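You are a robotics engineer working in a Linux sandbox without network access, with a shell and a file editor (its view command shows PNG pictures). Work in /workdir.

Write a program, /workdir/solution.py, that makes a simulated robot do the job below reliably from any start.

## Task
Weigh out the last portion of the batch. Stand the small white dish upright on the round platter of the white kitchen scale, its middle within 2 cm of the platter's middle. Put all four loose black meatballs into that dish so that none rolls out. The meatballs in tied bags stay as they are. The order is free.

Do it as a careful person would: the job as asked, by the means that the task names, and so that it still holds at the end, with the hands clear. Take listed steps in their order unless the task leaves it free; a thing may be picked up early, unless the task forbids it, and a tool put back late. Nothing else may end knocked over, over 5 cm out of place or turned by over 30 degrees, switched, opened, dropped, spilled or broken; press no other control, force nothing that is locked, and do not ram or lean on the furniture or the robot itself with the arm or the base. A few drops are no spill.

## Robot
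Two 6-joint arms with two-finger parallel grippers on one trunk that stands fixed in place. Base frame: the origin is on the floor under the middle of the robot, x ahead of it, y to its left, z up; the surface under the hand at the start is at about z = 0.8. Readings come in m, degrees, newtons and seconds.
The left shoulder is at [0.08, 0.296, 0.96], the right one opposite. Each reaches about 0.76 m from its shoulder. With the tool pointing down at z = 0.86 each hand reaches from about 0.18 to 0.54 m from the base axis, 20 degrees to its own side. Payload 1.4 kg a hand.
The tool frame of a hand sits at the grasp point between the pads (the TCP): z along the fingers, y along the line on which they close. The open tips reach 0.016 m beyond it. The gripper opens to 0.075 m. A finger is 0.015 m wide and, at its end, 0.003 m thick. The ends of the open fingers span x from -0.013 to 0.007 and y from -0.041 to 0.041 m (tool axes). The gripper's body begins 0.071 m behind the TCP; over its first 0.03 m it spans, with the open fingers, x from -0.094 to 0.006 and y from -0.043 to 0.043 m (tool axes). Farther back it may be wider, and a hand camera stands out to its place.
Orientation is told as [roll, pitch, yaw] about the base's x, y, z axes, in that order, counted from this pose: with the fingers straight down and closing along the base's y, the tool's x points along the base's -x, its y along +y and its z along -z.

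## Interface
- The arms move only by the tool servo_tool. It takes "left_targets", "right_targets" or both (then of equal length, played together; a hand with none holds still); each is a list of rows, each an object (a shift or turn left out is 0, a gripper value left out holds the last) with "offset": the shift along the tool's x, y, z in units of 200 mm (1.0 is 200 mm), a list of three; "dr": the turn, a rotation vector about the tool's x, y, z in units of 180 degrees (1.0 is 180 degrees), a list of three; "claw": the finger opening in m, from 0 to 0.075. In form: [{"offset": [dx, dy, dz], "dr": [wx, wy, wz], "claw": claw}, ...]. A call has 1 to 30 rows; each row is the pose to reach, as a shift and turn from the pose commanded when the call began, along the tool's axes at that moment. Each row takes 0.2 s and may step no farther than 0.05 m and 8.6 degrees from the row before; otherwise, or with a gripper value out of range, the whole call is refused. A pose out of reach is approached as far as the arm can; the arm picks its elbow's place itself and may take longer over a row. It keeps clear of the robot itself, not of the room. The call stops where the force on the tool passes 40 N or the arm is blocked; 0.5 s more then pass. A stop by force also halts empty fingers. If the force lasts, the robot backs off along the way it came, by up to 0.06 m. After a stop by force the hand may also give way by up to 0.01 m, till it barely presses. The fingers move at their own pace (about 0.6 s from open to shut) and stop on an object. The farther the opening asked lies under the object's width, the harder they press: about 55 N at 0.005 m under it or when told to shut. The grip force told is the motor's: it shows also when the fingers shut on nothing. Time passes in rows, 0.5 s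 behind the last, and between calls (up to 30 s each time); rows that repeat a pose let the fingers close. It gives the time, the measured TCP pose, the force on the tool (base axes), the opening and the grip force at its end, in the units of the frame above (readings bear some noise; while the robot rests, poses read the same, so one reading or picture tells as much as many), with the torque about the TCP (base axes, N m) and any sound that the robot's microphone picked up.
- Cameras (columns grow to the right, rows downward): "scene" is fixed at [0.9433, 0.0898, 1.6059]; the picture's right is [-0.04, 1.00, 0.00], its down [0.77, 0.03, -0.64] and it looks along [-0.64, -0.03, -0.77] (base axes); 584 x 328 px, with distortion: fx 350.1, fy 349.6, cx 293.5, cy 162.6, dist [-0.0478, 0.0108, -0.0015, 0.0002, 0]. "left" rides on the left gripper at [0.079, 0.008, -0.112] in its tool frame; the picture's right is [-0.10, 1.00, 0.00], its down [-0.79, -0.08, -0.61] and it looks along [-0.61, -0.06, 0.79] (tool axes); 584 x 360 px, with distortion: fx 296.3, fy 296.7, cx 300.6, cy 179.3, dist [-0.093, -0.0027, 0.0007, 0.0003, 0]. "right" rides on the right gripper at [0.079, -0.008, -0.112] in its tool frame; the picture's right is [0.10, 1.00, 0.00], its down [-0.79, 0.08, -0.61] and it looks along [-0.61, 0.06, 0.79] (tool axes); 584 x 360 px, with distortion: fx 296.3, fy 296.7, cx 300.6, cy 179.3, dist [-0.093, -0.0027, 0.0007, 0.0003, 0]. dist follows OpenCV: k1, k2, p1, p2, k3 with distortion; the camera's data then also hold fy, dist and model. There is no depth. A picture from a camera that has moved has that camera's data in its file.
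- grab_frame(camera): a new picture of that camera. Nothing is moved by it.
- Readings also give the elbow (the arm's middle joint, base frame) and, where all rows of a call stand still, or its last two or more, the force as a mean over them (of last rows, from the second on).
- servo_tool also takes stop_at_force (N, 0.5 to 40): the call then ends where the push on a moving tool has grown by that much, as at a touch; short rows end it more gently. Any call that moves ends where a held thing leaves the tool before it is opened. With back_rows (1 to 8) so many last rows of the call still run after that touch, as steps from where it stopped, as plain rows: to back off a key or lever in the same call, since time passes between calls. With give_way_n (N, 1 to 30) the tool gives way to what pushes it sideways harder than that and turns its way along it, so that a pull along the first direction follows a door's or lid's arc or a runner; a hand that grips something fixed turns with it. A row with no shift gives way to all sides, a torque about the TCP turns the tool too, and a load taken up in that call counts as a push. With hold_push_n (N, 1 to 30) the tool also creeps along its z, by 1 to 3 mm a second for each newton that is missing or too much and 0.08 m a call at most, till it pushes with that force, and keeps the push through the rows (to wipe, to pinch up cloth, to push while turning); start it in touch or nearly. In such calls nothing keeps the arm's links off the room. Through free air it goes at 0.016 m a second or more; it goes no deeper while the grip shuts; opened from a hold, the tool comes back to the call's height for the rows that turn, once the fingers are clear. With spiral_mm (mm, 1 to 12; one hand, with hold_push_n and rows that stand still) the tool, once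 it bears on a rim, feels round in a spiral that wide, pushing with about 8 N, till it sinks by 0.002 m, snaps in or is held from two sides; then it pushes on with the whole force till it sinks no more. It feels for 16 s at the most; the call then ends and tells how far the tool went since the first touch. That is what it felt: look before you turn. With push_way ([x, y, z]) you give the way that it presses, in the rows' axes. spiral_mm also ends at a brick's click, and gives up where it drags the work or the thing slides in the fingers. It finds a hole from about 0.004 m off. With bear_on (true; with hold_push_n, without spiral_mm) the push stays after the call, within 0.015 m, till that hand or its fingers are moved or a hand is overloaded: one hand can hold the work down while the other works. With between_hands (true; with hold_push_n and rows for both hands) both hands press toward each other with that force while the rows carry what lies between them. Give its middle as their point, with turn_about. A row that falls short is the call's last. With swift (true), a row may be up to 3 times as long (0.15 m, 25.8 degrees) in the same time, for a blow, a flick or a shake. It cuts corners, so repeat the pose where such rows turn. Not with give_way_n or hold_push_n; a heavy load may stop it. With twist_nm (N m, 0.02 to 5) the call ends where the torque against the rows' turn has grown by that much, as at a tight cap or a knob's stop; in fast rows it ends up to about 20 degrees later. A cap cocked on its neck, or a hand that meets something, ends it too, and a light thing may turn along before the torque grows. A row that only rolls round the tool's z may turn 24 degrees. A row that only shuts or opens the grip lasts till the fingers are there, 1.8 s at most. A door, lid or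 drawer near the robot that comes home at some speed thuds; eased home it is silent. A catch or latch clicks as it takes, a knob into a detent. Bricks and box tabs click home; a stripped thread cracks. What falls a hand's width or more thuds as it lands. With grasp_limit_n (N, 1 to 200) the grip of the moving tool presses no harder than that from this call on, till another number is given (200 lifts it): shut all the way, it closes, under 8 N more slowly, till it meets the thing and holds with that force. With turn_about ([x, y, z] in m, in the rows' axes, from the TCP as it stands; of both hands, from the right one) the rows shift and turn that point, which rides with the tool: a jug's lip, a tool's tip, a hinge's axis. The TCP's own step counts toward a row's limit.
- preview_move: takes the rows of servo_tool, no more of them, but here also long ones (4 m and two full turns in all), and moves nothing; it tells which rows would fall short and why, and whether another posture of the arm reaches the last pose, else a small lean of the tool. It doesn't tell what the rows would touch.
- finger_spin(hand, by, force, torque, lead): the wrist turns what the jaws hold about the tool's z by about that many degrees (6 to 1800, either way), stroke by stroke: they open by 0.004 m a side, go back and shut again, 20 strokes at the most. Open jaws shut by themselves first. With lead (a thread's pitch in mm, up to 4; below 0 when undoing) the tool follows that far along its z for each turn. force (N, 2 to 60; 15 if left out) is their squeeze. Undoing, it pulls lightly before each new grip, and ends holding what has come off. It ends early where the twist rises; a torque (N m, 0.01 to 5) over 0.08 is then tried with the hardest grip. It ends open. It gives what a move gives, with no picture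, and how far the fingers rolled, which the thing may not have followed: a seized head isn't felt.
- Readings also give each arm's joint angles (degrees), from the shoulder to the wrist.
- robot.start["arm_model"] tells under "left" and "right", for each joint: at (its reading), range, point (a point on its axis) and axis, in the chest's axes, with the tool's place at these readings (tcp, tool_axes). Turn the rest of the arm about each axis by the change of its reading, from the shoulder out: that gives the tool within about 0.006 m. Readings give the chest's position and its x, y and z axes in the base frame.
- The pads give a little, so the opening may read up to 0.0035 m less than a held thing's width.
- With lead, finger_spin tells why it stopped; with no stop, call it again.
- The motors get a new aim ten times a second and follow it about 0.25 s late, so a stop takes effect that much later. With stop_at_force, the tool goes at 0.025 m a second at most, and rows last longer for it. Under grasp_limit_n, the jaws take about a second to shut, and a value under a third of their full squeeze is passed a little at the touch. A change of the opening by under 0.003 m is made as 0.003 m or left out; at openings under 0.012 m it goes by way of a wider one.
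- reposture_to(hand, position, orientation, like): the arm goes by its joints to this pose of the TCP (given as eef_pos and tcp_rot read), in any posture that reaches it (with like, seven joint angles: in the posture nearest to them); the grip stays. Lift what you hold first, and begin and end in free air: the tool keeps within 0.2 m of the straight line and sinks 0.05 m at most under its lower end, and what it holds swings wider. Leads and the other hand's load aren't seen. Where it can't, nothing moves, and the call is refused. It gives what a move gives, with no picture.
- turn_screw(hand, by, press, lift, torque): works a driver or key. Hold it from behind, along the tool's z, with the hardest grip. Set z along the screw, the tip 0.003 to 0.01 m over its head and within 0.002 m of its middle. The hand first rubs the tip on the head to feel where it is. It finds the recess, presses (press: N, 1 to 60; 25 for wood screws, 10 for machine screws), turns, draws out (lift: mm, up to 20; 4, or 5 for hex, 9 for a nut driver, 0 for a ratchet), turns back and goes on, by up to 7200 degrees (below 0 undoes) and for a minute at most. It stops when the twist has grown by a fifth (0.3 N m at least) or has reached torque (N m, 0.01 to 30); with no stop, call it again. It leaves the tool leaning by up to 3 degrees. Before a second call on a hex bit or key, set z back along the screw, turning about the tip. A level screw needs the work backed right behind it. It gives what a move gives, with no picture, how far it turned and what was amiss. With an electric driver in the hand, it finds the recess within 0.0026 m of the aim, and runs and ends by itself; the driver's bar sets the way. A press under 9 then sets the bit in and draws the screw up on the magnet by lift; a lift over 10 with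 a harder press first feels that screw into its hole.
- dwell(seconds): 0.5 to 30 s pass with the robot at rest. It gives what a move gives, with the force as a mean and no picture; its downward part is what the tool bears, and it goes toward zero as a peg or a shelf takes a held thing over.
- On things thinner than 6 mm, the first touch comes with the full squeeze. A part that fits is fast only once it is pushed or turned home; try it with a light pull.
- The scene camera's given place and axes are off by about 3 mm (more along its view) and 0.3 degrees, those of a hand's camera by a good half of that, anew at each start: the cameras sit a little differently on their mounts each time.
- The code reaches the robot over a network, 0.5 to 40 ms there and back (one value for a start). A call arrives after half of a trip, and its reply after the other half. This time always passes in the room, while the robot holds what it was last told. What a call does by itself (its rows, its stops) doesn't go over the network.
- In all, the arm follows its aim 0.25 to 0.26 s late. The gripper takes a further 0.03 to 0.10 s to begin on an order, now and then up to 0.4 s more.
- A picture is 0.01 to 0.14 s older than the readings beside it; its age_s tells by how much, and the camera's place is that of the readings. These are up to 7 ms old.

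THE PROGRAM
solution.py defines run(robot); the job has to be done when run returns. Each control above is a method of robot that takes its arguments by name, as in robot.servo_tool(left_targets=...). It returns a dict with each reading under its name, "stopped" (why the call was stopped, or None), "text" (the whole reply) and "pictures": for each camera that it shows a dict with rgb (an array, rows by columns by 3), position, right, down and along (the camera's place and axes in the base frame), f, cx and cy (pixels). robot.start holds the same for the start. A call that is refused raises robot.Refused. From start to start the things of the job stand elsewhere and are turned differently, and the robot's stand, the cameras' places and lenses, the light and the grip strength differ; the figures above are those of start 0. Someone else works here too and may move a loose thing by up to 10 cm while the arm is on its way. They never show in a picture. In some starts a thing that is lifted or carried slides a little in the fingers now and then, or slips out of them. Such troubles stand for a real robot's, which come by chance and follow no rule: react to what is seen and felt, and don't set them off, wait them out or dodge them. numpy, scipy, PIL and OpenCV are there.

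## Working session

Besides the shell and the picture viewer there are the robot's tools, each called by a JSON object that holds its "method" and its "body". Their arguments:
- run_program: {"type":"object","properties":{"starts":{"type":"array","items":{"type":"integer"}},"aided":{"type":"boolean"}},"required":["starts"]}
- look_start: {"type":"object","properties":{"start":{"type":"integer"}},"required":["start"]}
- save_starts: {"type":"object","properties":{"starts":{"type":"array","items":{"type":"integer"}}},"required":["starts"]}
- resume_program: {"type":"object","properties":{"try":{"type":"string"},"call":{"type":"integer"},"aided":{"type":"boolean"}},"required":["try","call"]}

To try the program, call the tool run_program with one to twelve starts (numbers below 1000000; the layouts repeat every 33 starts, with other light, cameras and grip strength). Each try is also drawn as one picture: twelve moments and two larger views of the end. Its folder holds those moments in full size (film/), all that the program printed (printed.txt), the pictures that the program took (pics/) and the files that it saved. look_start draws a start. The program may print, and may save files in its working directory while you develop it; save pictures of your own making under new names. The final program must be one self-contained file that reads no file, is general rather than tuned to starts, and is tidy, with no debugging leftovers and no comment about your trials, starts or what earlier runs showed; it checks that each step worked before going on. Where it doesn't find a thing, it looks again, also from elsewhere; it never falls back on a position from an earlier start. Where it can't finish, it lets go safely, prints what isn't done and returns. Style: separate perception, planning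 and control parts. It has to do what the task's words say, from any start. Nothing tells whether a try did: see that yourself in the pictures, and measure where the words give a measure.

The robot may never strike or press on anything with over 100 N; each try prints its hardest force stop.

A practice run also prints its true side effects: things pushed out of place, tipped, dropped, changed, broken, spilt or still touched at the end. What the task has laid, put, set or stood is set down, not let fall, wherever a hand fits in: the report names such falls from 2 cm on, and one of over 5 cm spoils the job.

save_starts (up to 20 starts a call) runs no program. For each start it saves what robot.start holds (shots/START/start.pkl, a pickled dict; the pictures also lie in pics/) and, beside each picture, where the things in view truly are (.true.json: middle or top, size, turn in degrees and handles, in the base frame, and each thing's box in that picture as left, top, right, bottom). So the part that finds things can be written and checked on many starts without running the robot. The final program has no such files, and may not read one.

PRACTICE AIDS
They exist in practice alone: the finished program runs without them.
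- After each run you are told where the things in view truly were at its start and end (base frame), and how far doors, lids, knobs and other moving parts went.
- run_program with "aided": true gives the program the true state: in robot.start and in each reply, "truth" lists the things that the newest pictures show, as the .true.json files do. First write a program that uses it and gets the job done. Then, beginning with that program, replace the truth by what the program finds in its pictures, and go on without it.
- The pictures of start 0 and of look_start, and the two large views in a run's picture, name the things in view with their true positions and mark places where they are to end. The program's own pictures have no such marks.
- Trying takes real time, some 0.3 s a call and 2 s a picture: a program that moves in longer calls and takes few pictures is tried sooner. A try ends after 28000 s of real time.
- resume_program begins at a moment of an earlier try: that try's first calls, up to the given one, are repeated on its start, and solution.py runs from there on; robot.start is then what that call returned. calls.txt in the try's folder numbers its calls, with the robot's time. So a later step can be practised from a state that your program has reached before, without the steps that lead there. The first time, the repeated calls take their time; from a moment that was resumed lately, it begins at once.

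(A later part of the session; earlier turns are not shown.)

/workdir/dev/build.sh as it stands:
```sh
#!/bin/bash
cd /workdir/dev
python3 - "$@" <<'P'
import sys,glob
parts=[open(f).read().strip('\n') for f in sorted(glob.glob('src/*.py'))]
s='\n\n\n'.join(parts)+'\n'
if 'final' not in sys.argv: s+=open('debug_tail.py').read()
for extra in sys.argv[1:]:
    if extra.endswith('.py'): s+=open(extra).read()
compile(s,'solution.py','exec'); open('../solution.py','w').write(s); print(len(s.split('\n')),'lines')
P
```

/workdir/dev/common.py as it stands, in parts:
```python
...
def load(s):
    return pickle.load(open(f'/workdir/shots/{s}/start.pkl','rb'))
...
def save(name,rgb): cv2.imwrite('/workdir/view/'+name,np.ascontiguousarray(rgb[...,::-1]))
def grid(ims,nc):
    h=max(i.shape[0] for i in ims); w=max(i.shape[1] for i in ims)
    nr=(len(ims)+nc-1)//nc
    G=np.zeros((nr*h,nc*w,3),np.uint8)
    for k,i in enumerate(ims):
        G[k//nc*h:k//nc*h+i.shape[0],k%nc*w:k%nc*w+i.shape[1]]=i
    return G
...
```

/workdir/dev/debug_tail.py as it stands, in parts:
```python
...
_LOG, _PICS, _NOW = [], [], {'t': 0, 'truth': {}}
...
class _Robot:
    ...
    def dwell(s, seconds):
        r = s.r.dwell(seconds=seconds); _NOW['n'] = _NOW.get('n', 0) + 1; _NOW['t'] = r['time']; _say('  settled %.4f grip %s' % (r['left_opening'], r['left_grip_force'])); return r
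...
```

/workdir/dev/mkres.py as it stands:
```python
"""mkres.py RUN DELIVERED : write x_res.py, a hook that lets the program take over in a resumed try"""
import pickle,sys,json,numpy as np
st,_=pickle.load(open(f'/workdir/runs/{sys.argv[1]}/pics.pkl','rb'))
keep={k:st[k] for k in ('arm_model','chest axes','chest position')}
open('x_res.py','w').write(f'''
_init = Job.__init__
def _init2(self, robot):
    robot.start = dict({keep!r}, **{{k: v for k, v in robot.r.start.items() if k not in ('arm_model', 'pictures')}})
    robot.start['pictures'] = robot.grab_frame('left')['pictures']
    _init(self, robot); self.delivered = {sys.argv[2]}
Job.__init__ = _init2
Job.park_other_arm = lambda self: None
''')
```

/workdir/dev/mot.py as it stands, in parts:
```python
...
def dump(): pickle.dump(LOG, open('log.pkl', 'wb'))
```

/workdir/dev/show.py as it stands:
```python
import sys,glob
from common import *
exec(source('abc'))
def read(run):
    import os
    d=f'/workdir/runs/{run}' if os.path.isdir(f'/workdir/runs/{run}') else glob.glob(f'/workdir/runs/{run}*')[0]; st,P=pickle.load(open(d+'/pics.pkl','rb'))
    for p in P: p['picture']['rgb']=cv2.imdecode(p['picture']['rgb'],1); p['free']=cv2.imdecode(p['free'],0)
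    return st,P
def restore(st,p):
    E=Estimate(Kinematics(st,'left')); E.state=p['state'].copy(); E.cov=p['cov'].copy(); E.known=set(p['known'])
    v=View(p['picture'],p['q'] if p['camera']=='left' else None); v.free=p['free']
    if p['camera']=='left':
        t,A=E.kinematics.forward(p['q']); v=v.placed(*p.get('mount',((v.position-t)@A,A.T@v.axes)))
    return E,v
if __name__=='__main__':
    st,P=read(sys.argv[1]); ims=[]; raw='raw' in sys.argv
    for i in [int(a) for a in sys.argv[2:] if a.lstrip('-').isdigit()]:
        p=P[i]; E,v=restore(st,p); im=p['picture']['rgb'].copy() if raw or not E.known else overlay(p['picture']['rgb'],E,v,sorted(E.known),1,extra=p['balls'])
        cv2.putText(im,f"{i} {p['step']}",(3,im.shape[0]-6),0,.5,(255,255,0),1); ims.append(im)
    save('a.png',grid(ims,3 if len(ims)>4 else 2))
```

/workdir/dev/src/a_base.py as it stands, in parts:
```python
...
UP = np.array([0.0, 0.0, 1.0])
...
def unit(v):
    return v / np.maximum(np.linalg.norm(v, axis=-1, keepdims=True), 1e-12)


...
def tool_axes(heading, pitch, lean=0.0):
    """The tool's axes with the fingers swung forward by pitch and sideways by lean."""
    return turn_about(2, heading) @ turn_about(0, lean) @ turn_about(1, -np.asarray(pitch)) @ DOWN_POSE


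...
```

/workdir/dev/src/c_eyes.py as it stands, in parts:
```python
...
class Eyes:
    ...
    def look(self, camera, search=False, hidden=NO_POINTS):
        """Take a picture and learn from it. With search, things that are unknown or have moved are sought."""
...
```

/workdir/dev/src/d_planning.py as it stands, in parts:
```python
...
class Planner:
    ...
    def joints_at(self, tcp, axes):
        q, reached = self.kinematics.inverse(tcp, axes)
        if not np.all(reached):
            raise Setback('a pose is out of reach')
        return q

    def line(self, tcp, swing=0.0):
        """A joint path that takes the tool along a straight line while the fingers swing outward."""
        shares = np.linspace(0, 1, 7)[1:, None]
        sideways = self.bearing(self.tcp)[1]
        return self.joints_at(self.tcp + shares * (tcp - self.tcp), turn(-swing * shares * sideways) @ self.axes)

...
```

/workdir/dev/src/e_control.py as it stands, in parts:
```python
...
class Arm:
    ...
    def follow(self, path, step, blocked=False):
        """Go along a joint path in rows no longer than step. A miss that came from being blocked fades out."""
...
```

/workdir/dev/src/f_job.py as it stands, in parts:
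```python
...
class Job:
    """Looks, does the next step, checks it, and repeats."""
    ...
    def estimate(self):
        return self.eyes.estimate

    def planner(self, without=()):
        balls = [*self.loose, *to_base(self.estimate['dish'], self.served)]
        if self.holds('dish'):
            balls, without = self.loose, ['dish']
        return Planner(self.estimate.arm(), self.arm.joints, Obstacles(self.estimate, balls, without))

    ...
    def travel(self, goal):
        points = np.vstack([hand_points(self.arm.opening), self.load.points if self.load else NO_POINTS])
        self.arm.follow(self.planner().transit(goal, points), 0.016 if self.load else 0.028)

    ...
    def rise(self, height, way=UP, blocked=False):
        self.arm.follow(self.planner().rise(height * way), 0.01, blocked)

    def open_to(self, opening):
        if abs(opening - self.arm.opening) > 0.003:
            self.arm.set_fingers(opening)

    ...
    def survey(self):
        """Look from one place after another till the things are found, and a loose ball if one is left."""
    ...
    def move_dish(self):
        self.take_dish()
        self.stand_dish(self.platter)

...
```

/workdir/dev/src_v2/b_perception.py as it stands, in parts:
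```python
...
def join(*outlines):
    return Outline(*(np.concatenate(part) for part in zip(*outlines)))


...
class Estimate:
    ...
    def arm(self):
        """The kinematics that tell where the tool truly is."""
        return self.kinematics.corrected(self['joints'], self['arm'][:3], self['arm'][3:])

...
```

```bash
cd /workdir/dev; cat > t_end3.py <<'E'
import glob,pickle,sys,numpy as np
FL={'010_7','010_25','057_32','090_29','090_31','080_32','081_32'}
for pat in sys.argv[1:]:
  for d in sorted(glob.glob(f'/workdir/runs/{pat}*')):
    n=d.split('/')[-1].replace('start','')
    try: st,P=pickle.load(open(d+'/pics.pkl','rb'))
    except Exception: continue
    T=[p['truth'] for p in P if p['camera']=='scene' and len(p['truth'].get('black meatball',[]))==4]
    if not T or 'dip dish' not in T[-1]: continue
    T=T[-1]; D=T['dip dish'][0]; c=np.array(D['centre'])-[0,0,.004]
    ids={(.029,.026):1,(.029,.023):2,(.028,.024):3,(.027,.025):4}
    bs=sorted(T['black meatball'],key=lambda b:ids[tuple(b['size'][:2])])
    B=[(np.array(b['centre'])-c) for b in bs]
    if max(np.hypot(*b[:2]) for b in B)>.04: continue
    r=np.array([np.hypot(*b[:2]) for b in B])*1e3
    print('*' if n in FL else ' ','%-7s'%n,' '.join('%4.1f'%x for x in r),''.join(str(i+1) for i in np.argsort(r)),' az',' '.join('%4.0f'%np.degrees(np.arctan2(b[1],b[0])) for b in B),' tilt',' '.join('%3d'%b['tilt'] for b in bs))
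E
python3 t_end3.py 008_ 010_ 033_ 045_ 052_ 057_ 070_ 08 090_
```

```text
  008_1   17.5 19.7 21.9 21.0 1243  az   66  150 -133  -65  tilt  34   0  76   0
  008_2   18.4 21.4 20.8 22.5 1324  az -158   37  125  -32  tilt   0   1  40   3
  008_5   19.8 21.5 14.3 19.7 3412  az   45  -28 -115  150  tilt   4   2  54   0
  010_0   15.6 19.8 20.6 21.9 1234  az   40 -135  141  -43  tilt  39  42  55   2
  010_12  19.3 21.4 14.4 21.6 3124  az -111   37  146  -34  tilt   9  27   0   1
* 010_25  18.6 20.6 20.6 22.5 1234  az  144  -29   39 -111  tilt   0  45   0  34
  010_3   19.0 19.4 17.1 22.1 3124  az  -93   78  159  -18  tilt  42   0  43   0
* 010_7   17.5 16.6 21.1 22.0 2134  az   59 -123  149  -39  tilt  40  45  50   0
  010_8   16.3 17.0 22.1 22.1 1243  az  -79  118 -162    5  tilt   0   0  22  48
  033_1   20.6 21.0 15.5 21.2 3124  az -151    3  105  -71  tilt  20  31   0   0
  033_10  19.4 20.1 20.0 20.4 1324  az  -78 -153    3  101  tilt  37   0   3   0
  033_11  18.4 17.7 19.8 20.6 2134  az   29  133 -131  -51  tilt  39   0   0   2
  033_13  19.7 22.0 14.8 17.0 3412  az -114  -30  152   50  tilt  32   3   1  45
  033_14  19.1 21.6 16.4 20.6 3142  az -133  -56  128   29  tilt   0   3   0   4
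  033_2   19.7 20.6 21.6 20.8 1243  az  -66   29 -146  125  tilt  39   4   2   0
  033_4   19.3 21.1 21.2 20.2 1423  az  159  -95   71   -9  tilt  30   8  46   0
  033_5   18.4 18.9 21.0 21.3 1234  az  151  -32 -115   49  tilt   0  69   0   0
  033_6   18.7 22.4 20.8 15.6 4132  az   74 -117  145  -40  tilt  41  45 107  47
  033_9   22.0 14.0 20.1 18.7 2431  az  -90    4 -174  106  tilt  34  85  41  16
  045_15  19.0 13.6 19.4 21.5 2134  az -108   73  168  -28  tilt  40  50   0   0
  045_17  19.4 22.0 19.3 20.4 3142  az  -12  -87  111 -169  tilt  39   1 103  32
  045_19  18.0 16.1 20.1 20.9 2134  az   93   -7  174 -107  tilt  40  86  67   0
  045_20  16.8 21.4 19.0 21.6 1324  az  163   37 -108  -34  tilt   0  14  23   2
  045_21  21.1 16.1 17.7 19.8 2341  az -121  150   43  -45  tilt  37   1  46  47
  045_22  20.0 20.1 19.6 19.2 4312  az    3   84  -75 -152  tilt  39   0  35 149
  045_23  20.6 19.4 18.0 21.4 3214  az  -39 -125  146   37  tilt  37 106   0  60
  045_24  20.5 20.2 21.5 19.1 4213  az -133  123   28  -47  tilt  41  98   3  46
  052_16  17.0 20.6 17.7 19.0 1342  az -152  -61  106   18  tilt  17   0   1   5
  052_23  18.4 19.8 16.4 21.5 3124  az -112   45  142  -28  tilt  40  33   0   0
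  052_24  15.8 22.5 19.0 21.6 1342  az   55 -111  162  -34  tilt   0   1   0   8
  057_23  17.7 19.4 19.3 23.0 1324  az  -16 -102   69  178  tilt  38  40   4  56
  057_26  14.8 14.8 22.5 21.5 2143  az -118   62  159  -28  tilt  39  49  27   0
  057_27  19.8 16.3 21.5 20.6 2143  az   41 -133  118  -51  tilt  40  39  28   0
  057_28  18.4 21.2 16.6 21.2 3142  az  -13  -98  155   71  tilt  37   1   0  20
  057_29  19.4 20.6 19.8 20.8 1324  az   35  -39  135 -125  tilt  32   0  46   0
  057_30  19.0 19.0 22.0 17.3 4123  az   90    3  -87 -170  tilt 106  40   0   0
  057_31  20.1 20.4 21.5 20.0 4123  az   63 -101  -22  180  tilt  63  46  46   0
* 057_32  16.6 21.2 21.1 17.5 1432  az  155 -109   59  -24  tilt   0  49  13  46
  070_25  19.2 20.2 21.8 21.1 1243  az   51  147 -106  -31  tilt   0   2  13   0
  070_32  17.0 18.0 17.0 20.1 3124  az    3  -93   93 -174  tilt  34  75  16 154
  070_7   18.0 14.2 22.2 21.3 2143  az   34 -129  144  -41  tilt  39  45  24   0
* 080_32  17.5 21.2 20.2 17.9 1432  az  156 -109   57  -27  tilt  16  49  15  47
* 081_32  19.3 21.5 18.4 17.0 4312  az   69 -112  158  -28  tilt  41  49  13  47
  082_32  18.0 21.5 20.0 17.0 4132  az  161 -112   53  -28  tilt   9  49   0  47
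  084_32  14.3 22.1 20.5 18.4 1432  az  155 -108   47  -29  tilt   0  49  36  46
  085_32  19.4 22.5 17.5 18.9 3412  az   55 -111  156  -32  tilt   9  49   0  47
  086_32  19.4 21.5 18.4 17.5 4312  az  168 -112   68  -31  tilt  39  49  50  47
  090_26  18.9 17.7 21.1 22.1 2134  az -122  137   59  -18  tilt  40  42  19   2
  090_27  15.3 20.6 19.4 21.1 1324  az   32 -151  125  -59  tilt  42  42  13   0
  090_28  16.0 20.4 21.2 21.2 1243  az  -90  101 -172   -8  tilt  35   0  16   0
* 090_29  19.0 17.0 23.8 20.1 2143  az  108    3 -158  -84  tilt  39  94  11  46
  090_30  16.3 20.5 21.3 18.9 1423  az   43  133 -139  -58  tilt  38   0   0  47
* 090_31  21.6 14.0 19.1 21.2 2341  az -167   90  -84   -8  tilt  31 114  57  11
```

```bash
cd /workdir/runs; cat > ../solution.py <<'E'
def run(robot):
    robot.dwell(seconds=1.0)
E
grep "==" 086_start32/dbg.txt; awk '$2>235 && $2<262' 086_start32/calls.txt | tr '\n' ';'; echo; grep "==\|plan take_ball" 070_start7/dbg.txt | cut -c1-80;  grep "==" 090_start31/dbg.txt | tail -8
```

```text
 194.4 == survey call 3
 198.1 == take_ball call 7
 254.7 == serve_ball call 59
 272.7 == survey call 72
180 235.6 s dwell;181 236.6 s dwell;182 237.5 s servo_tool;183 238.3 s servo_tool;184 239.0 s servo_tool;185 240.0 s dwell;186 241.1 s dwell;187 242.1 s dwell;188 243.1 s dwell;189 244.2 s dwell;190 245.2 s dwell;191 246.2 s dwell;192 248.5 s servo_tool;193 249.6 s dwell;194 250.6 s dwell;195 251.6 s dwell;196 252.7 s dwell;197 253.7 s dwell;198 254.7 s dwell;199 259.2 s servo_tool;200 259.2 s grab_frame;201 261.6 s servo_tool;202 261.6 s grab_frame;
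   4.0 == survey call 1
   6.0 == take_dish call 4
  21.2 == stand_dish call 16
  34.2 == survey call 25
  38.3 == take_ball call 29
  38.3   plan take_ball at [585.6 226.  814.5] off [-4.3 -0.2  8.2] tilt 15 lean
  43.0   plan take_ball at [585.3 226.  814.5] off [-4.3 -0.2  8.2] tilt 15 lean
  77.2 == serve_ball call 62
  92.6 == survey call 70
  96.9 == take_ball call 74
  96.9   plan take_ball at [572.6 114.5 814.5] off [-1.2  6.1  6.8] tilt 30 lean
 102.3   plan take_ball at [571.7 114.5 814.5] off [-1.1  6.1  6.8] tilt 30 lean
 130.8 == serve_ball call 101
 149.5 == survey call 111
 154.4 == take_ball call 115
 154.4   plan take_ball at [544.2 168.5 814.5] off [-3.1  1.4  8.6] tilt 9 lean 
 158.6   plan take_ball at [542.6 169.9 814.4] off [-3.1  1.4  8.6] tilt 9 lean 
 198.1 == serve_ball call 154
 214.1 == survey call 162
 218.4 == take_ball call 166
 218.4   plan take_ball at [537.9 227.5 814.5] off [-2.9 -0.1  8.7] tilt 6 lean 
 222.7   plan take_ball at [536.4 228.  814.4] off [-2.9 -0.1  8.7] tilt 6 lean 
 248.7 == serve_ball call 193
 264.2 == survey call 201
 202.0 == serve_ball call 166
 219.3 == survey call 174
 223.4 == take_ball call 178
 261.9 == serve_ball call 211
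 280.4 == survey call 220
 284.4 == take_ball call 224
 336.2 == serve_ball call 271
 351.5 == survey call 279
```

{"method": "resume_program", "body": {"try": "runs/086_start32", "call": 194, "aided": true}}

```text
start 32: the program ran to its end; ended at 252 s after 1 calls; force stops 0; side effects: meatball is still touched; picture: runs/092_start32/film.png
truly, at the start (base frame, m): dip dish middle [0.344, 0.16, 0.815], turned 142.0 degrees; scale platter middle [0.465, -0.08, 0.834], turned -90.0 degrees; black meatball middle [0.546, 0.17, 0.814], turned -14.0 degrees; black meatball middle [0.575, 0.115, 0.814], turned -173.0 degrees; black meatball middle [0.539, 0.229, 0.814], turned 145.0 degrees; black meatball middle [0.588, 0.226, 0.815], turned -56.0 degrees; light key middle [0.349, -0.136, 0.828], slid to -0.0 (shut 0.0, open 0.001); tare key middle [0.349, -0.114, 0.828], slid to -0.0 (shut 0.0, open 0.001); power key middle [0.349, -0.092, 0.828], slid to -0.0 (shut 0.0, open 0.001); kitchen scale middle [0.43, -0.08, 0.816], turned -90.0 degrees; tied meatball bag middle [0.662, -0.267, 0.839], turned -90.0 degrees; zip bag of flour middle [0.543, -0.53, 0.828], turned -76.0 degrees; zip bag of flour middle [0.551, -0.536, 0.82], turned -83.0 degrees; zip bag of flour middle [0.559, -0.542, 0.812], turned -93.0 degrees; pack of plastic bags middle [0.669, -0.413, 0.811], turned -92.0 degrees; zip bag of flour middle [0.567, -0.546, 0.804], turned -86.0 degrees
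truly, at the end (base frame, m): dip dish middle [0.469, -0.083, 0.853], turned 54.0 degrees; scale platter middle [0.465, -0.08, 0.834], turned -90.0 degrees; black meatball middle [0.466, -0.073, 0.858], turned 39.0 degrees; black meatball middle [0.461, -0.103, 0.858], turned 130.0 degrees; black meatball middle [0.484, -0.092, 0.859], turned -58.0 degrees; black meatball middle [0.546, 0.17, 0.868], turned -16.0 degrees; steel tray middle [0.659, 0.18, 0.824], turned -93.0 degrees; kitchen scale middle [0.43, -0.08, 0.816], turned -90.0 degrees; power key middle [0.349, -0.092, 0.828], slid to -0.0 (shut 0.0, open 0.001); light key middle [0.349, -0.136, 0.828], slid to -0.0 (shut 0.0, open 0.001); tare key middle [0.349, -0.114, 0.828], slid to -0.0 (shut 0.0, open 0.001); zip bag of flour middle [0.543, -0.53, 0.828], turned -76.0 degrees; open plastic bag middle [0.703, -0.13, 0.833]; soy sauce bottle middle [0.874, 0.058, 0.881], turned -65.0 degrees; vermicelli pack middle [0.894, 0.198, 0.828], turned -87.0 degrees; zip bag of flour middle [0.551, -0.536, 0.82], turned -83.0 degrees
truly, parts that move: light key slides from 0 (shut) to 1 (open) mm: -0 at the start, -0 to -0 on the way, -0 at the end; tare key slides from 0 (shut) to 1 (open) mm: -0 at the start, -0 to -0 on the way, -0 at the end; power key slides from 0 (shut) to 1 (open) mm: -0 at the start, -0 to -0 on the way, -0 at the end
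```

{"method": "resume_program", "body": {"try": "runs/070_start7", "call": 193, "aided": true}}

```text
start 7: the program ran to its end; ended at 250 s after 1 calls; force stops 0; side effects: meatball is still touched; picture: runs/093_start7/film.png
truly, at the start (base frame, m): dip dish middle [0.35, 0.117, 0.815], turned -142.0 degrees; scale platter middle [0.465, -0.08, 0.834], turned -90.0 degrees; black meatball middle [0.546, 0.17, 0.814], turned -14.0 degrees; black meatball middle [0.575, 0.115, 0.814], turned -173.0 degrees; black meatball middle [0.539, 0.229, 0.814], turned 145.0 degrees; black meatball middle [0.588, 0.226, 0.815], turned -56.0 degrees; power key middle [0.349, -0.092, 0.828], slid to -0.0 (shut 0.0, open 0.001); tare key middle [0.349, -0.114, 0.828], slid to -0.0 (shut 0.0, open 0.001); light key middle [0.349, -0.136, 0.828], slid to -0.0 (shut 0.0, open 0.001); kitchen scale middle [0.43, -0.08, 0.816], turned -90.0 degrees; steel tray middle [0.659, 0.18, 0.825], turned -93.0 degrees
truly, at the end (base frame, m): dip dish middle [0.466, -0.083, 0.853], turned -95.0 degrees; scale platter middle [0.465, -0.08, 0.834], turned -90.0 degrees; black meatball middle [0.481, -0.073, 0.859], turned 45.0 degrees; black meatball middle [0.456, -0.094, 0.859], turned 144.0 degrees; black meatball middle [0.537, 0.23, 0.869], turned 146.0 degrees; black meatball middle [0.481, -0.098, 0.859], turned -122.0 degrees; steel tray middle [0.659, 0.18, 0.824], turned -93.0 degrees; light key middle [0.349, -0.136, 0.828], slid to -0.0 (shut 0.0, open 0.001); kitchen scale middle [0.43, -0.08, 0.816], turned -90.0 degrees; tare key middle [0.349, -0.114, 0.828], slid to -0.0 (shut 0.0, open 0.001); zip bag of flour middle [0.543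, -0.53, 0.828], turned -76.0 degrees; power key middle [0.349, -0.092, 0.828], slid to -0.0 (shut 0.0, open 0.001); zip bag of flour middle [0.551, -0.536, 0.82], turned -83.0 degrees; vermicelli pack middle [0.894, 0.198, 0.828], turned -87.0 degrees; vermicelli pack middle [0.89, 0.295, 0.83], turned -91.0 degrees; zip bag of flour middle [0.559, -0.542, 0.812], turned -93.0 degrees
truly, parts that move: power key slides from 0 (shut) to 1 (open) mm: -0 at the start, -0 to -0 on the way, -0 at the end; tare key slides from 0 (shut) to 1 (open) mm: -0 at the start, -0 to -0 on the way, -0 at the end; light key slides from 0 (shut) to 1 (open) mm: -0 at the start, -0 to -0 on the way, -0 at the end
```

```bash
cd /workdir/dev; python3 - <<'E'
import glob,pickle,json,collections,numpy as np
N=collections.defaultdict(set)
for d in glob.glob('/workdir/runs/0[5-9]*'):
    try: st,P=pickle.load(open(d+'/pics.pkl','rb'))
    except Exception: continue
    for p in P:
        for n,v in p['truth'].items(): N[n].add(len(v))
print(dict(N))
from show import *
ims=[]
for r in ('057_start32','090_start29','090_start31'):
    st,P=read(r); S=[p for p in P if p['camera']=='scene']
    a,b=S[0]['picture']['rgb'],S[-1]['picture']['rgb']
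    ims+=[b,np.clip(np.abs(a.astype(int)-b)*4,0,255).astype(np.uint8)]
save('a.png',grid(ims,2))
E
```

```text
{'dip dish': {1}, 'scale platter': {1}, 'black meatball': {4}, 'power key': {1}, 'kitchen scale': {1}, 'tare key': {1}, 'light key': {1}, 'zip bag of flour': {1, 2, 3, 4}, 'steel tray': {1}, 'pack of plastic bags': {1}, 'open plastic bag': {1}, 'tied meatball bag': {1, 2, 3}, 'vermicelli pack': {1, 2}, 'soy sauce bottle': {1}, 'soy sauce cap': {1}, 'ketchup pouch': {1}, 'chilli sauce bottle': {1}}
```

View /workdir/view/a.png

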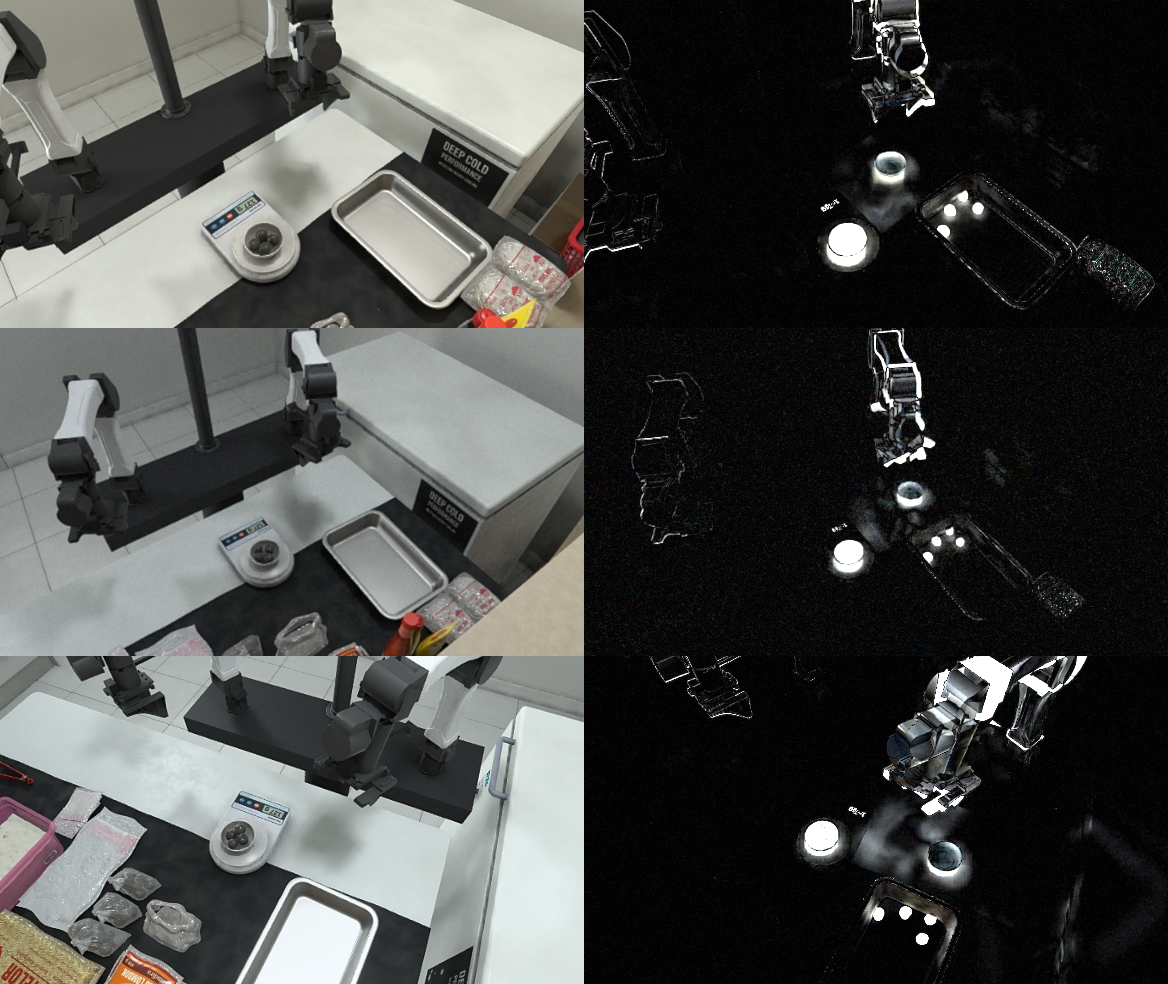

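```bash
cd /workdir/dev; python3 mkres.py 057_start32 4; cat > x_t.py <<'E'

def _run2(self):
    self.survey()
    self.move_dish()
    self.survey()
    print([(t['centre'], t['yaw'], t['tilt']) for n in ('black meatball', 'dip dish') for t in _NOW['truth'][n]])
Job.run = _run2
E
./build.sh x_res.py x_t.py; tail -4 ../runs/057_start32/calls.txt
```

```text
1468 lines
184 247.0 s servo_tool
185 247.9 s servo_tool
186 247.9 s grab_frame
187 248.0 s grab_frame
```

{"method": "resume_program", "body": {"try": "runs/057_start32", "call": 185, "aided": true}}

```text
start 32: the program ran to its end; ended at 287 s after 32 calls; force stops 0; side effects: none; picture: runs/094_start32/film.png
truly, at the start (base frame, m): dip dish middle [0.344, 0.16, 0.815], turned 142.0 degrees; scale platter middle [0.465, -0.08, 0.834], turned -90.0 degrees; black meatball middle [0.546, 0.17, 0.814], turned -14.0 degrees; black meatball middle [0.575, 0.115, 0.814], turned -173.0 degrees; black meatball middle [0.539, 0.229, 0.814], turned 145.0 degrees; black meatball middle [0.588, 0.226, 0.815], turned -56.0 degrees; light key middle [0.349, -0.136, 0.828], slid to -0.0 (shut 0.0, open 0.001); tare key middle [0.349, -0.114, 0.828], slid to -0.0 (shut 0.0, open 0.001); power key middle [0.349, -0.092, 0.828], slid to -0.0 (shut 0.0, open 0.001); kitchen scale middle [0.43, -0.08, 0.816], turned -90.0 degrees; tied meatball bag middle [0.662, -0.267, 0.839], turned -90.0 degrees; zip bag of flour middle [0.543, -0.53, 0.828], turned -76.0 degrees; zip bag of flour middle [0.551, -0.536, 0.82], turned -83.0 degrees; zip bag of flour middle [0.559, -0.542, 0.812], turned -93.0 degrees; pack of plastic bags middle [0.669, -0.413, 0.811], turned -92.0 degrees; zip bag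 of flour middle [0.567, -0.546, 0.804], turned -86.0 degrees
truly, at the end (base frame, m): dip dish middle [0.467, -0.081, 0.853], turned 60.0 degrees; scale platter middle [0.465, -0.08, 0.834], turned -90.0 degrees; black meatball middle [0.452, -0.078, 0.859], turned -15.0 degrees; black meatball middle [0.471, -0.1, 0.858], turned 152.0 degrees; black meatball middle [0.471, -0.058, 0.859], turned 46.0 degrees; black meatball middle [0.487, -0.08, 0.858], turned 18.0 degrees; light key middle [0.349, -0.136, 0.828], slid to -0.0 (shut 0.0, open 0.001); power key middle [0.349, -0.092, 0.828], slid to -0.0 (shut 0.0, open 0.001); kitchen scale middle [0.43, -0.08, 0.816], turned -90.0 degrees; tare key middle [0.349, -0.114, 0.828], slid to -0.0 (shut 0.0, open 0.001); zip bag of flour middle [0.543, -0.53, 0.828], turned -76.0 degrees; zip bag of flour middle [0.551, -0.536, 0.82], turned -83.0 degrees; zip bag of flour middle [0.559, -0.542, 0.812], turned -93.0 degrees; steel tray middle [0.659, 0.18, 0.824], turned -93.0 degrees; pack of plastic bags middle [0.669, -0.413, 0.811], turned -92.0 degrees
truly, parts that move: light key slides from 0 (shut) to 1 (open) mm: -0 at the start, -0 to -0 on the way, -0 at the end; tare key slides from 0 (shut) to 1 (open) mm: -0 at the start, -0 to -0 on the way, -0 at the end; power key slides from 0 (shut) to 1 (open) mm: -0 at the start, -0 to -0 on the way, -0 at the end
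[([0.452, -0.078, 0.859], -15.0, 0), ([0.471, -0.1, 0.858], 152.0, 49), ([0.471, -0.058, 0.859], 46.0, 37), ([0.487, -0.08, 0.858], 18.0, 74), ([0.467, -0.081, 0.853], 60.0, 0)]
```

```bash
cd /workdir/dev; cat > x_t.py <<'E'

def _show(self):
    self.eyes.look('scene')
    print([(t['centre'], t['yaw'], t['tilt']) for n in ('black meatball', 'dip dish') for t in _NOW['truth'][n]])
def _push(self, way, far):
    d = self.estimate['dish'][:3]; way = unit(np.array(way, float))
    axes = tool_axes(-90, 0, 20) if abs(way[1]) > .7 else tool_axes(-35, 20)
    axes = tool_axes(-35, 20)
    tip = d - way * 0.065 + 0.024 * UP
    tcp = tip - axes @ [0, 0, 0.012]
    self.open_to(0.004)
    self.travel(self.planner().joints_at(tcp + 0.05 * UP, axes)); self.eyes.look('left')
    self.arm.follow(self.planner().line(tcp), 0.008)
    self.arm.follow(self.planner().line(tcp + way * (0.018 + far)), 0.002)
    self.arm.follow(self.planner().line(tcp), 0.008)
    self.rise(0.06)
def _run2(self):
    self.survey(); _show(self)
    _push(self, (-0.3, 1, 0), 0.009)
    self.survey(); _show(self)
Job.run = _run2
E
./build.sh x_res.py x_t.py
```

```text
1482 lines
```

{"method": "resume_program", "body": {"try": "runs/057_start32", "call": 185, "aided": true}}

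```text
start 32: the program crashed; ended at 253 s after 6 calls; force stops 0; side effects: meatball was pushed out of place; picture: runs/095_start32/film.png
truly, at the start (base frame, m): dip dish middle [0.344, 0.16, 0.815], turned 142.0 degrees; scale platter middle [0.465, -0.08, 0.834], turned -90.0 degrees; black meatball middle [0.546, 0.17, 0.814], turned -14.0 degrees; black meatball middle [0.575, 0.115, 0.814], turned -173.0 degrees; black meatball middle [0.539, 0.229, 0.814], turned 145.0 degrees; black meatball middle [0.588, 0.226, 0.815], turned -56.0 degrees; light key middle [0.349, -0.136, 0.828], slid to -0.0 (shut 0.0, open 0.001); tare key middle [0.349, -0.114, 0.828], slid to -0.0 (shut 0.0, open 0.001); power key middle [0.349, -0.092, 0.828], slid to -0.0 (shut 0.0, open 0.001); kitchen scale middle [0.43, -0.08, 0.816], turned -90.0 degrees; tied meatball bag middle [0.662, -0.267, 0.839], turned -90.0 degrees; zip bag of flour middle [0.543, -0.53, 0.828], turned -76.0 degrees; zip bag of flour middle [0.551, -0.536, 0.82], turned -83.0 degrees; zip bag of flour middle [0.559, -0.542, 0.812], turned -93.0 degrees; pack of plastic bags middle [0.669, -0.413, 0.811], turned -92.0 degrees; zip bag of flour middle [0.567, -0.546, 0.804], turned -86.0 degrees
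truly, at the end (base frame, m): dip dish middle [0.47, -0.085, 0.853], turned 56.0 degrees; scale platter middle [0.465, -0.08, 0.834], turned -90.0 degrees; black meatball middle [0.481, -0.067, 0.86], turned 38.0 degrees; black meatball middle [0.463, -0.105, 0.858], turned 133.0 degrees; black meatball middle [0.486, -0.092, 0.859], turned -59.0 degrees; black meatball middle [0.455, -0.078, 0.859], turned -24.0 degrees; power key middle [0.349, -0.092, 0.828], slid to -0.0 (shut 0.0, open 0.001); kitchen scale middle [0.43, -0.08, 0.816], turned -90.0 degrees; tare key middle [0.349, -0.114, 0.828], slid to -0.0 (shut 0.0, open 0.001); light key middle [0.349, -0.136, 0.828], slid to -0.0 (shut 0.0, open 0.001); zip bag of flour middle [0.543, -0.53, 0.828], turned -76.0 degrees; zip bag of flour middle [0.551, -0.536, 0.82], turned -83.0 degrees; steel tray middle [0.659, 0.18, 0.824], turned -93.0 degrees; zip bag of flour middle [0.559, -0.542, 0.812], turned -93.0 degrees; zip bag of flour middle [0.567, -0.546, 0.804], turned -86.0 degrees; pack of plastic bags middle [0.669, -0.413, 0.811], turned -92.0 degrees
truly, parts that move: light key slides from 0 (shut) to 1 (open) mm: -0 at the start, -0 to -0 on the way, -0 at the end; tare key slides from 0 (shut) to 1 (open) mm: -0 at the start, -0 to -0 on the way, -0 at the end; power key slides from 0 (shut) to 1 (open) mm: -0 at the start, -0 to -0 on the way, -0 at the end
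[([0.481, -0.067, 0.86], 38.0, 13), ([0.463, -0.105, 0.858], 133.0, 49), ([0.486, -0.092, 0.859], -59.0, 46), ([0.455, -0.078, 0.859], -24.0, 0), ([0.47, -0.085, 0.853], 56.0, 0)]
Traceback (most recent call last):
  File "solution.py", line 1445, in run
    _run(_Robot(robot))
    ~~~~^^^^^^^^^^^^^^^
  File "solution.py", line 1366, in run
    Job(robot).run()
    ~~~~~~~~~~~~~~^^
  File "solution.py", line 1479, in _run2
    _push(self, (-0.3, 1, 0), 0.009)
    ~~~~~^^^^^^^^^^^^^^^^^^^^^^^^^^^
  File "solution.py", line 1472, in _push
    self.travel(self.planner().joints_at(tcp + 0.05 * UP, axes)); self.eyes.look('left')
                ~~~~~~~~~~~~~~~~~~~~~~~~^^^^^^^^^^^^^^^^^^^^^^^
  File "solution.py", line 915, in joints_at
    raise Setback('a pose is out of reach')
<run_path>.Setback: a pose is out of reach
```

```bash
cd /workdir/dev; cat > t_end4.py <<'E'
import glob,pickle,sys,numpy as np
FL={'010_7','010_25','057_32','090_29','090_31','080_32','081_32'}
ids={(.029,.026):1,(.029,.023):2,(.028,.024):3,(.027,.025):4}
for pat in sys.argv[1:]:
  for d in sorted(glob.glob(f'/workdir/runs/{pat}*')):
    n=d.split('/')[-1].replace('start','')
    try: st,P=pickle.load(open(d+'/pics.pkl','rb'))
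    except Exception: continue
    T=[p['truth'] for p in P if p['camera']=='scene' and len(p['truth'].get('black meatball',[]))==4 and 'dip dish' in p['truth']]
    out=[]
    for t in T:
        c=np.array(t['dip dish'][0]['centre'])
        s=''.join((str(ids[tuple(b['size'][:2])]) if np.hypot(*(np.array(b['centre'])-c)[:2])<.04 else ' abcd'[ids[tuple(b['size'][:2])]]) for b in t['black meatball'])
        if not out or s!=out[-1]: out.append(s)
    print('*' if n in FL else ' ','%-7s'%n,' '.join(out))
E
python3 t_end4.py 008_ 010_ 033_ 045_ 052_ 057_ 070_ 08 09 | column -c 160
```

```text
bash: column: command not found
Exception ignored on flushing sys.stdout:
BrokenPipeError: [Errno 32] Broken pipe
```

```bash
cd /workdir/dev; python3 t_end4.py 008_ 010_ 033_ 045_ 052_ 057_ 070_ 08 09
```

```text
  008_0   abcd 1bcd 12cd 123d
  008_1   abcd abc4 a2c4 12c4 1234
  008_2   abcd abc4 1bc4 12c4 1234
  008_3   abcd abc4 1bc4 12c4
  008_5   abcd abc4 a2c4 12c4 1234
  008_8   abcd abc4 1bc4 12c4
  010_0   abcd abc4 1bc4 12c4 1234
  010_12  abcd abc4 a2c4 12c4 1234
* 010_25  abcd a2cd 12cd 123d 3241
  010_3   abcd abc4 1bc4 12c4 1234
* 010_7   abcd abc4 a2c4 12c4 3241
  010_8   abcd abc4 1bc4 12c4 1234
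  033_1   abcd abc4 a2c4 12c4 1234
  033_10  abcd abc4 1bc4 12c4 1234
  033_11  abcd abc4 1bc4 1b34 1234
  033_13  abcd a2cd a2c4 12c4 1234
  033_14  abcd a2cd a2c4 12c4 1234
  033_2   abcd 1bcd 12cd 123d 1234
  033_4   abcd abc4 1bc4 12c4 1234
  033_5   abcd a2cd 12cd 123d 1234
  033_6   abcd abc4 a2c4 12c4 1234
  033_9   abcd 1bcd 12cd 123d 1234
  045_15  abcd abc4 1bc4 12c4 1234
  045_16  abcd a2cd a2c4 324a
  045_17  abcd 1bcd 12cd 123d 1234
  045_18  abcd abc4 1bc4 1b34
  045_19  abcd a2cd a2c4 12c4 1234
  045_20  abcd abc4 1bc4 12c4 1234
  045_21  abcd abc4 1bc4 12c4 1234
  045_22  abcd abc4 1bc4 12c4 1234
  045_23  abcd 1bcd 12cd 12c4 1234
  045_24  abcd abc4 1bc4 12c4 1234
  052_16  abcd a2cd a2c4 12c4 1234
  052_23  abcd abc4 1bc4 12c4 1234
  052_24  abcd abc4 1bc4 12c4 1234
  057_23  abcd 1bcd 12cd 123d 1234
  057_26  abcd abc4 1bc4 12c4 1234
  057_27  abcd abc4 1bc4 12c4 1234
  057_28  abcd 1bcd 12cd 123d 1234
  057_29  abcd a2cd a2c4 12c4 1234
  057_30  abcd 1bcd 12cd 123d 1234
  057_31  abcd 1bcd 1bc4 12c4 1234
* 057_32  abcd abc4 a2c4 324a 3241
  070_25  abcd abc4 a2c4 12c4 1234
  070_32  abcd abc4 a2c4 12c4 1234
  070_7   abcd abc4 a2c4 12c4 1234
* 080_32  324a 3241
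* 081_32  a2c4 12c4 1234
  082_32  a2c4 12c4 1234
  084_32  324a 3241
  085_32  324a 1234
  086_32  324a 3241
  089_32  
  090_26  abcd abc4 1bc4 12c4 1234
  090_27  abcd abc4 1bc4 12c4 1234
  090_28  abcd abc4 1bc4 12c4 1234
* 090_29  abcd a2cd a2c4 12c4 3241
  090_30  abcd abc4 1bc4 12c4 1234
* 090_31  abcd a2cd 32da 324a 3241
  091_26  abcd
  091_27  abcd
  091_28  abcd
  094_32  3241 1234
  095_32  3241
```

```bash
cd /workdir/dev; cat > t_end5.py <<'E'
import glob,pickle,sys,numpy as np
ids={(.029,.026):1,(.029,.023):2,(.028,.024):3,(.027,.025):4}
rows=[]
for d in sorted(glob.glob('/workdir/runs/0*')):
    n=d.split('/')[-1].replace('start','')
    try: st,P=pickle.load(open(d+'/pics.pkl','rb'))
    except Exception: continue
    last=None
    for i,p in enumerate(P):
        t=p.get('truth') or {}
        if 'dip dish' not in t or 'black meatball' not in t: continue
        o=[ids[tuple(b['size'][:2])] for b in t['black meatball']]
        if 1 not in o or 3 not in o: continue
        B=dict(zip(o,t['black meatball'])); D=t['dip dish'][0]
        key=(o.index(3)<o.index(1),tuple(B[1]['centre']),tuple(B[3]['centre']))
        if key==last: continue
        last=key; rows.append(dict(run=n,i=i,swap=key[0],B=B,D=D,step=p['step'],platter=t.get('scale platter',[None])[0],t=p['t']))
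pickle.dump(rows,open('swap.pkl','wb'))
for r in rows:
    c=np.array(r['D']['centre']); a,b=[(np.array(r['B'][k]['centre'])-c)*1e3 for k in (1,3)]
    if r['swap'] or (np.hypot(*b[:2])<60 and (np.hypot(*a[:2])>30 or a[2]>10)):
        print('*' if r['swap'] else ' ',r['run'],r['i'],r['step'][:5],'b1',a.round().astype(int),r['B'][1]['tilt'],'b3',b.round().astype(int),r['B'][3]['tilt'])
E
python3 t_end5.py
```

```text
* 010_25 38 surve b1 [-15  11   6] 0 b3 [16 13  6] 0
* 010_7 30 surve b1 [ 9 15  6] 40 b3 [-18  11   5] 50
  045_16 26 serve b1 [ 54 132 -41] 49 b3 [-30   0  63] 16
  045_16 27 serve b1 [ 54 132 -41] 49 b3 [-23  -7  40] 16
* 045_16 28 surve b1 [ 54 132 -41] 49 b3 [-15  -9   6] 0
  057_32 27 serve b1 [ 77 253 -39] 0 b3 [ 7 38 71] 20
  057_32 28 serve b1 [ 77 253 -39] 0 b3 [ 7 23 36] 20
* 057_32 29 surve b1 [ 77 253 -39] 0 b3 [ 8 16  7] 14
* 057_32 34 serve b1 [-31  16  73] 9 b3 [ 8 16  7] 14
* 057_32 35 serve b1 [-23   8  37] 9 b3 [ 8 16  7] 14
* 057_32 36 surve b1 [-15   7   6] 0 b3 [11 18  7] 13
* 080_32 0 surve b1 [ 77 253 -39] 0 b3 [ 8 16  7] 14
* 080_32 4 serve b1 [-25  18  82] 14 b3 [ 8 16  7] 14
* 080_32 5 serve b1 [-20  12  33] 14 b3 [ 8 16  7] 14
* 080_32 6 surve b1 [-16   7   7] 16 b3 [11 17  7] 15
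* 084_32 0 surve b1 [ 79 250 -39] 0 b3 [ 7 15  6] 0
* 084_32 5 serve b1 [-29  20  87] 13 b3 [ 7 15  6] 0
* 084_32 6 serve b1 [-19  10  52] 14 b3 [ 7 15  6] 0
* 084_32 7 surve b1 [-13   6   6] 0 b3 [14 15  6] 36
  085_32 0 serve b1 [ 77 253 -39] 0 b3 [-26  18  91] 18
  085_32 1 serve b1 [ 77 253 -39] 0 b3 [-20  11  51] 18
* 085_32 2 surve b1 [ 77 253 -39] 0 b3 [-15   8   6] 0
* 085_32 7 serve b1 [-3 31 84] 27 b3 [-15   8   6] 0
* 085_32 8 serve b1 [ 5 23 50] 28 b3 [-15   8   6] 0
* 086_32 0 surve b1 [ 77 253 -39] 0 b3 [-3 10  5] 50
* 086_32 5 serve b1 [-36   9  85] 18 b3 [-3 10  5] 50
* 086_32 6 serve b1 [-22   4  58] 18 b3 [-3 10  5] 50
* 086_32 7 surve b1 [-19   4   6] 39 b3 [ 7 17  5] 50
* 090_29 30 surve b1 [-6 18  6] 39 b3 [-22  -9   7] 11
  090_31 28 serve b1 [ 80 252 -39] 0 b3 [-5 -1 85] 22
  090_31 29 serve b1 [ 80 252 -39] 0 b3 [ -3 -12  45] 22
* 090_31 30 surve b1 [ 80 252 -39] 0 b3 [ -2 -15   5] 58
* 090_31 36 surve b1 [ 80 252 -39] 0 b3 [ -2 -16   5] 58
* 090_31 40 serve b1 [-34   4  92] 15 b3 [ -2 -16   5] 58
* 090_31 41 serve b1 [-24  -2  50] 16 b3 [ -2 -16   5] 58
* 090_31 42 surve b1 [-21  -5   7] 31 b3 [  2 -19   5] 57
* 094_32 0 surve b1 [-15   7   6] 0 b3 [11 18  7] 13
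* 094_32 4 take_ b1 [-14   2   7] 7 b3 [ 6 22  9] 31
* 094_32 5 stand b1 [-15   2   7] 2 b3 [ 4 22  8] 36
* 095_32 0 surve b1 [-15   7   6] 0 b3 [11 18  7] 13
```

```bash
cd /workdir/dev; python3 - <<'E'
import pickle,numpy as np,itertools
rows=pickle.load(open('swap.pkl','rb'))
for run,g in itertools.groupby(rows,key=lambda r:r['run']):
    g=list(g)
    def rel(r,k): return (np.array(r['B'][k]['centre'])-r['D']['centre'])*1e3
    ins=lambda r,k:np.hypot(*rel(r,k)[:2])<30 and rel(r,k)[2]<12
    out=[]
    for a,b in zip(g[:-1],g[1:]):
        if ins(b,1) and ins(b,3):
            m=lambda k:'%4.1f/%3d'%(np.linalg.norm(rel(b,k)-rel(a,k)),abs(b['B'][k]['tilt']-a['B'][k]['tilt'])) if ins(a,k) else '  new   '
            az=np.degrees(np.arctan2(*rel(b,1)[1::-1])-np.arctan2(*rel(b,3)[1::-1]))
            out.append(('SWAP' if b['swap'] else 'own ')+' b1 '+m(1)+' b3 '+m(3)+' apart %3.0f'%abs((az+180)%360-180))
    if out: print('%-7s'%run,' | '.join(out))
E
```

```text
008_0   own  b1  8.9/  0 b3   new    apart 117
008_1   own  b1  1.0/  2 b3   new    apart 160
008_2   own  b1  8.1/  0 b3   new    apart  77
008_5   own  b1  0.0/  1 b3   new    apart 160
010_0   own  b1  0.0/  0 b3   new    apart 101
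010_12  own  b1  1.4/  3 b3   new    apart 102
010_25  own  b1  0.0/  0 b3   new    apart 106 | SWAP b1  1.0/  0 b3  0.0/  0 apart 105
010_3   own  b1  0.0/  0 b3   new    apart 108
010_7   SWAP b1  2.2/  0 b3   new    apart  90
010_8   own  b1  2.2/  0 b3   new    apart  82
033_1   own  b1  0.0/  0 b3   new    apart 104
033_10  own  b1  2.8/  2 b3   new    apart  81
033_11  own  b1  0.0/  0 b3   new    apart 160
033_13  own  b1  0.0/  0 b3   new    apart  94
033_14  own  b1  2.0/  0 b3   new    apart 100
033_2   own  b1  5.0/  1 b3   new    apart  80
033_4   own  b1  0.0/  1 b3   new    apart  88
033_5   own  b1  0.0/  0 b3   new    apart 102 | own  b1  0.0/  0 b3  3.0/  0 apart  94
033_6   own  b1  1.0/  6 b3   new    apart  70
033_9   own  b1  2.2/  1 b3   new    apart  90 | own  b1  0.0/  0 b3  2.0/  5 apart  84
045_15  own  b1  3.6/  0 b3   new    apart  83
045_17  own  b1  0.0/  0 b3   new    apart 153 | own  b1  7.1/  0 b3  3.3/  5 apart 123
045_18  own  b1  0.0/  0 b3   new    apart 148
045_19  own  b1  5.1/  0 b3   new    apart  81
045_20  own  b1  1.0/  0 b3   new    apart  89
045_21  own  b1  0.0/  0 b3   new    apart 164
045_22  own  b1  4.5/  0 b3   new    apart  78
045_23  own  b1  2.2/  1 b3   new    apart 175
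045_24  own  b1  0.0/  0 b3   new    apart 161
052_16  own  b1  1.0/  0 b3   new    apart 102
052_23  own  b1  0.0/  0 b3   new    apart 105
052_24  own  b1  0.0/  0 b3   new    apart 106
057_23  own  b1  1.0/  1 b3   new    apart  85
057_26  own  b1  0.0/  0 b3   new    apart  83
057_27  own  b1  3.6/  6 b3   new    apart  77
057_28  own  b1  0.0/  0 b3   new    apart 162 | own  b1  2.2/  2 b3  0.0/  0 apart 168
057_29  own  b1  0.0/  0 b3   new    apart 100
057_30  own  b1  0.0/  1 b3   new    apart 180 | own  b1  0.0/  0 b3  1.0/  1 apart 177
057_31  own  b1 14.1/ 21 b3   new    apart  85
057_32  SWAP b1   new    b3  3.6/  1 apart  96
070_25  own  b1  2.0/  0 b3   new    apart 157
070_32  own  b1  5.1/  8 b3   new    apart  90
070_7   own  b1  0.0/  0 b3   new    apart 110
080_32  SWAP b1   new    b3  3.2/  1 apart  99
081_32  own  b1  1.0/  1 b3   new    apart  89
082_32  own  b1  1.4/  4 b3   new    apart 107
084_32  SWAP b1   new    b3  7.0/ 36 apart 108
085_32  own  b1   new    b3  1.4/  0 apart 101
086_32  SWAP b1   new    b3 12.2/  0 apart 100
090_26  own  b1  2.0/  0 b3   new    apart 179
090_27  own  b1  0.0/  0 b3   new    apart  93
090_28  own  b1  0.0/  0 b3   new    apart  82
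090_29  SWAP b1  1.0/  0 b3   new    apart  94
090_30  own  b1  1.0/  0 b3   new    apart 179
090_31  SWAP b1   new    b3  5.0/  1 apart  83
094_32  SWAP b1  5.2/  7 b3  6.7/ 18 apart  97 | SWAP b1  1.0/  5 b3  2.2/  5 apart  93 | own  b1  1.4/  2 b3  2.2/  1 apart  89
```

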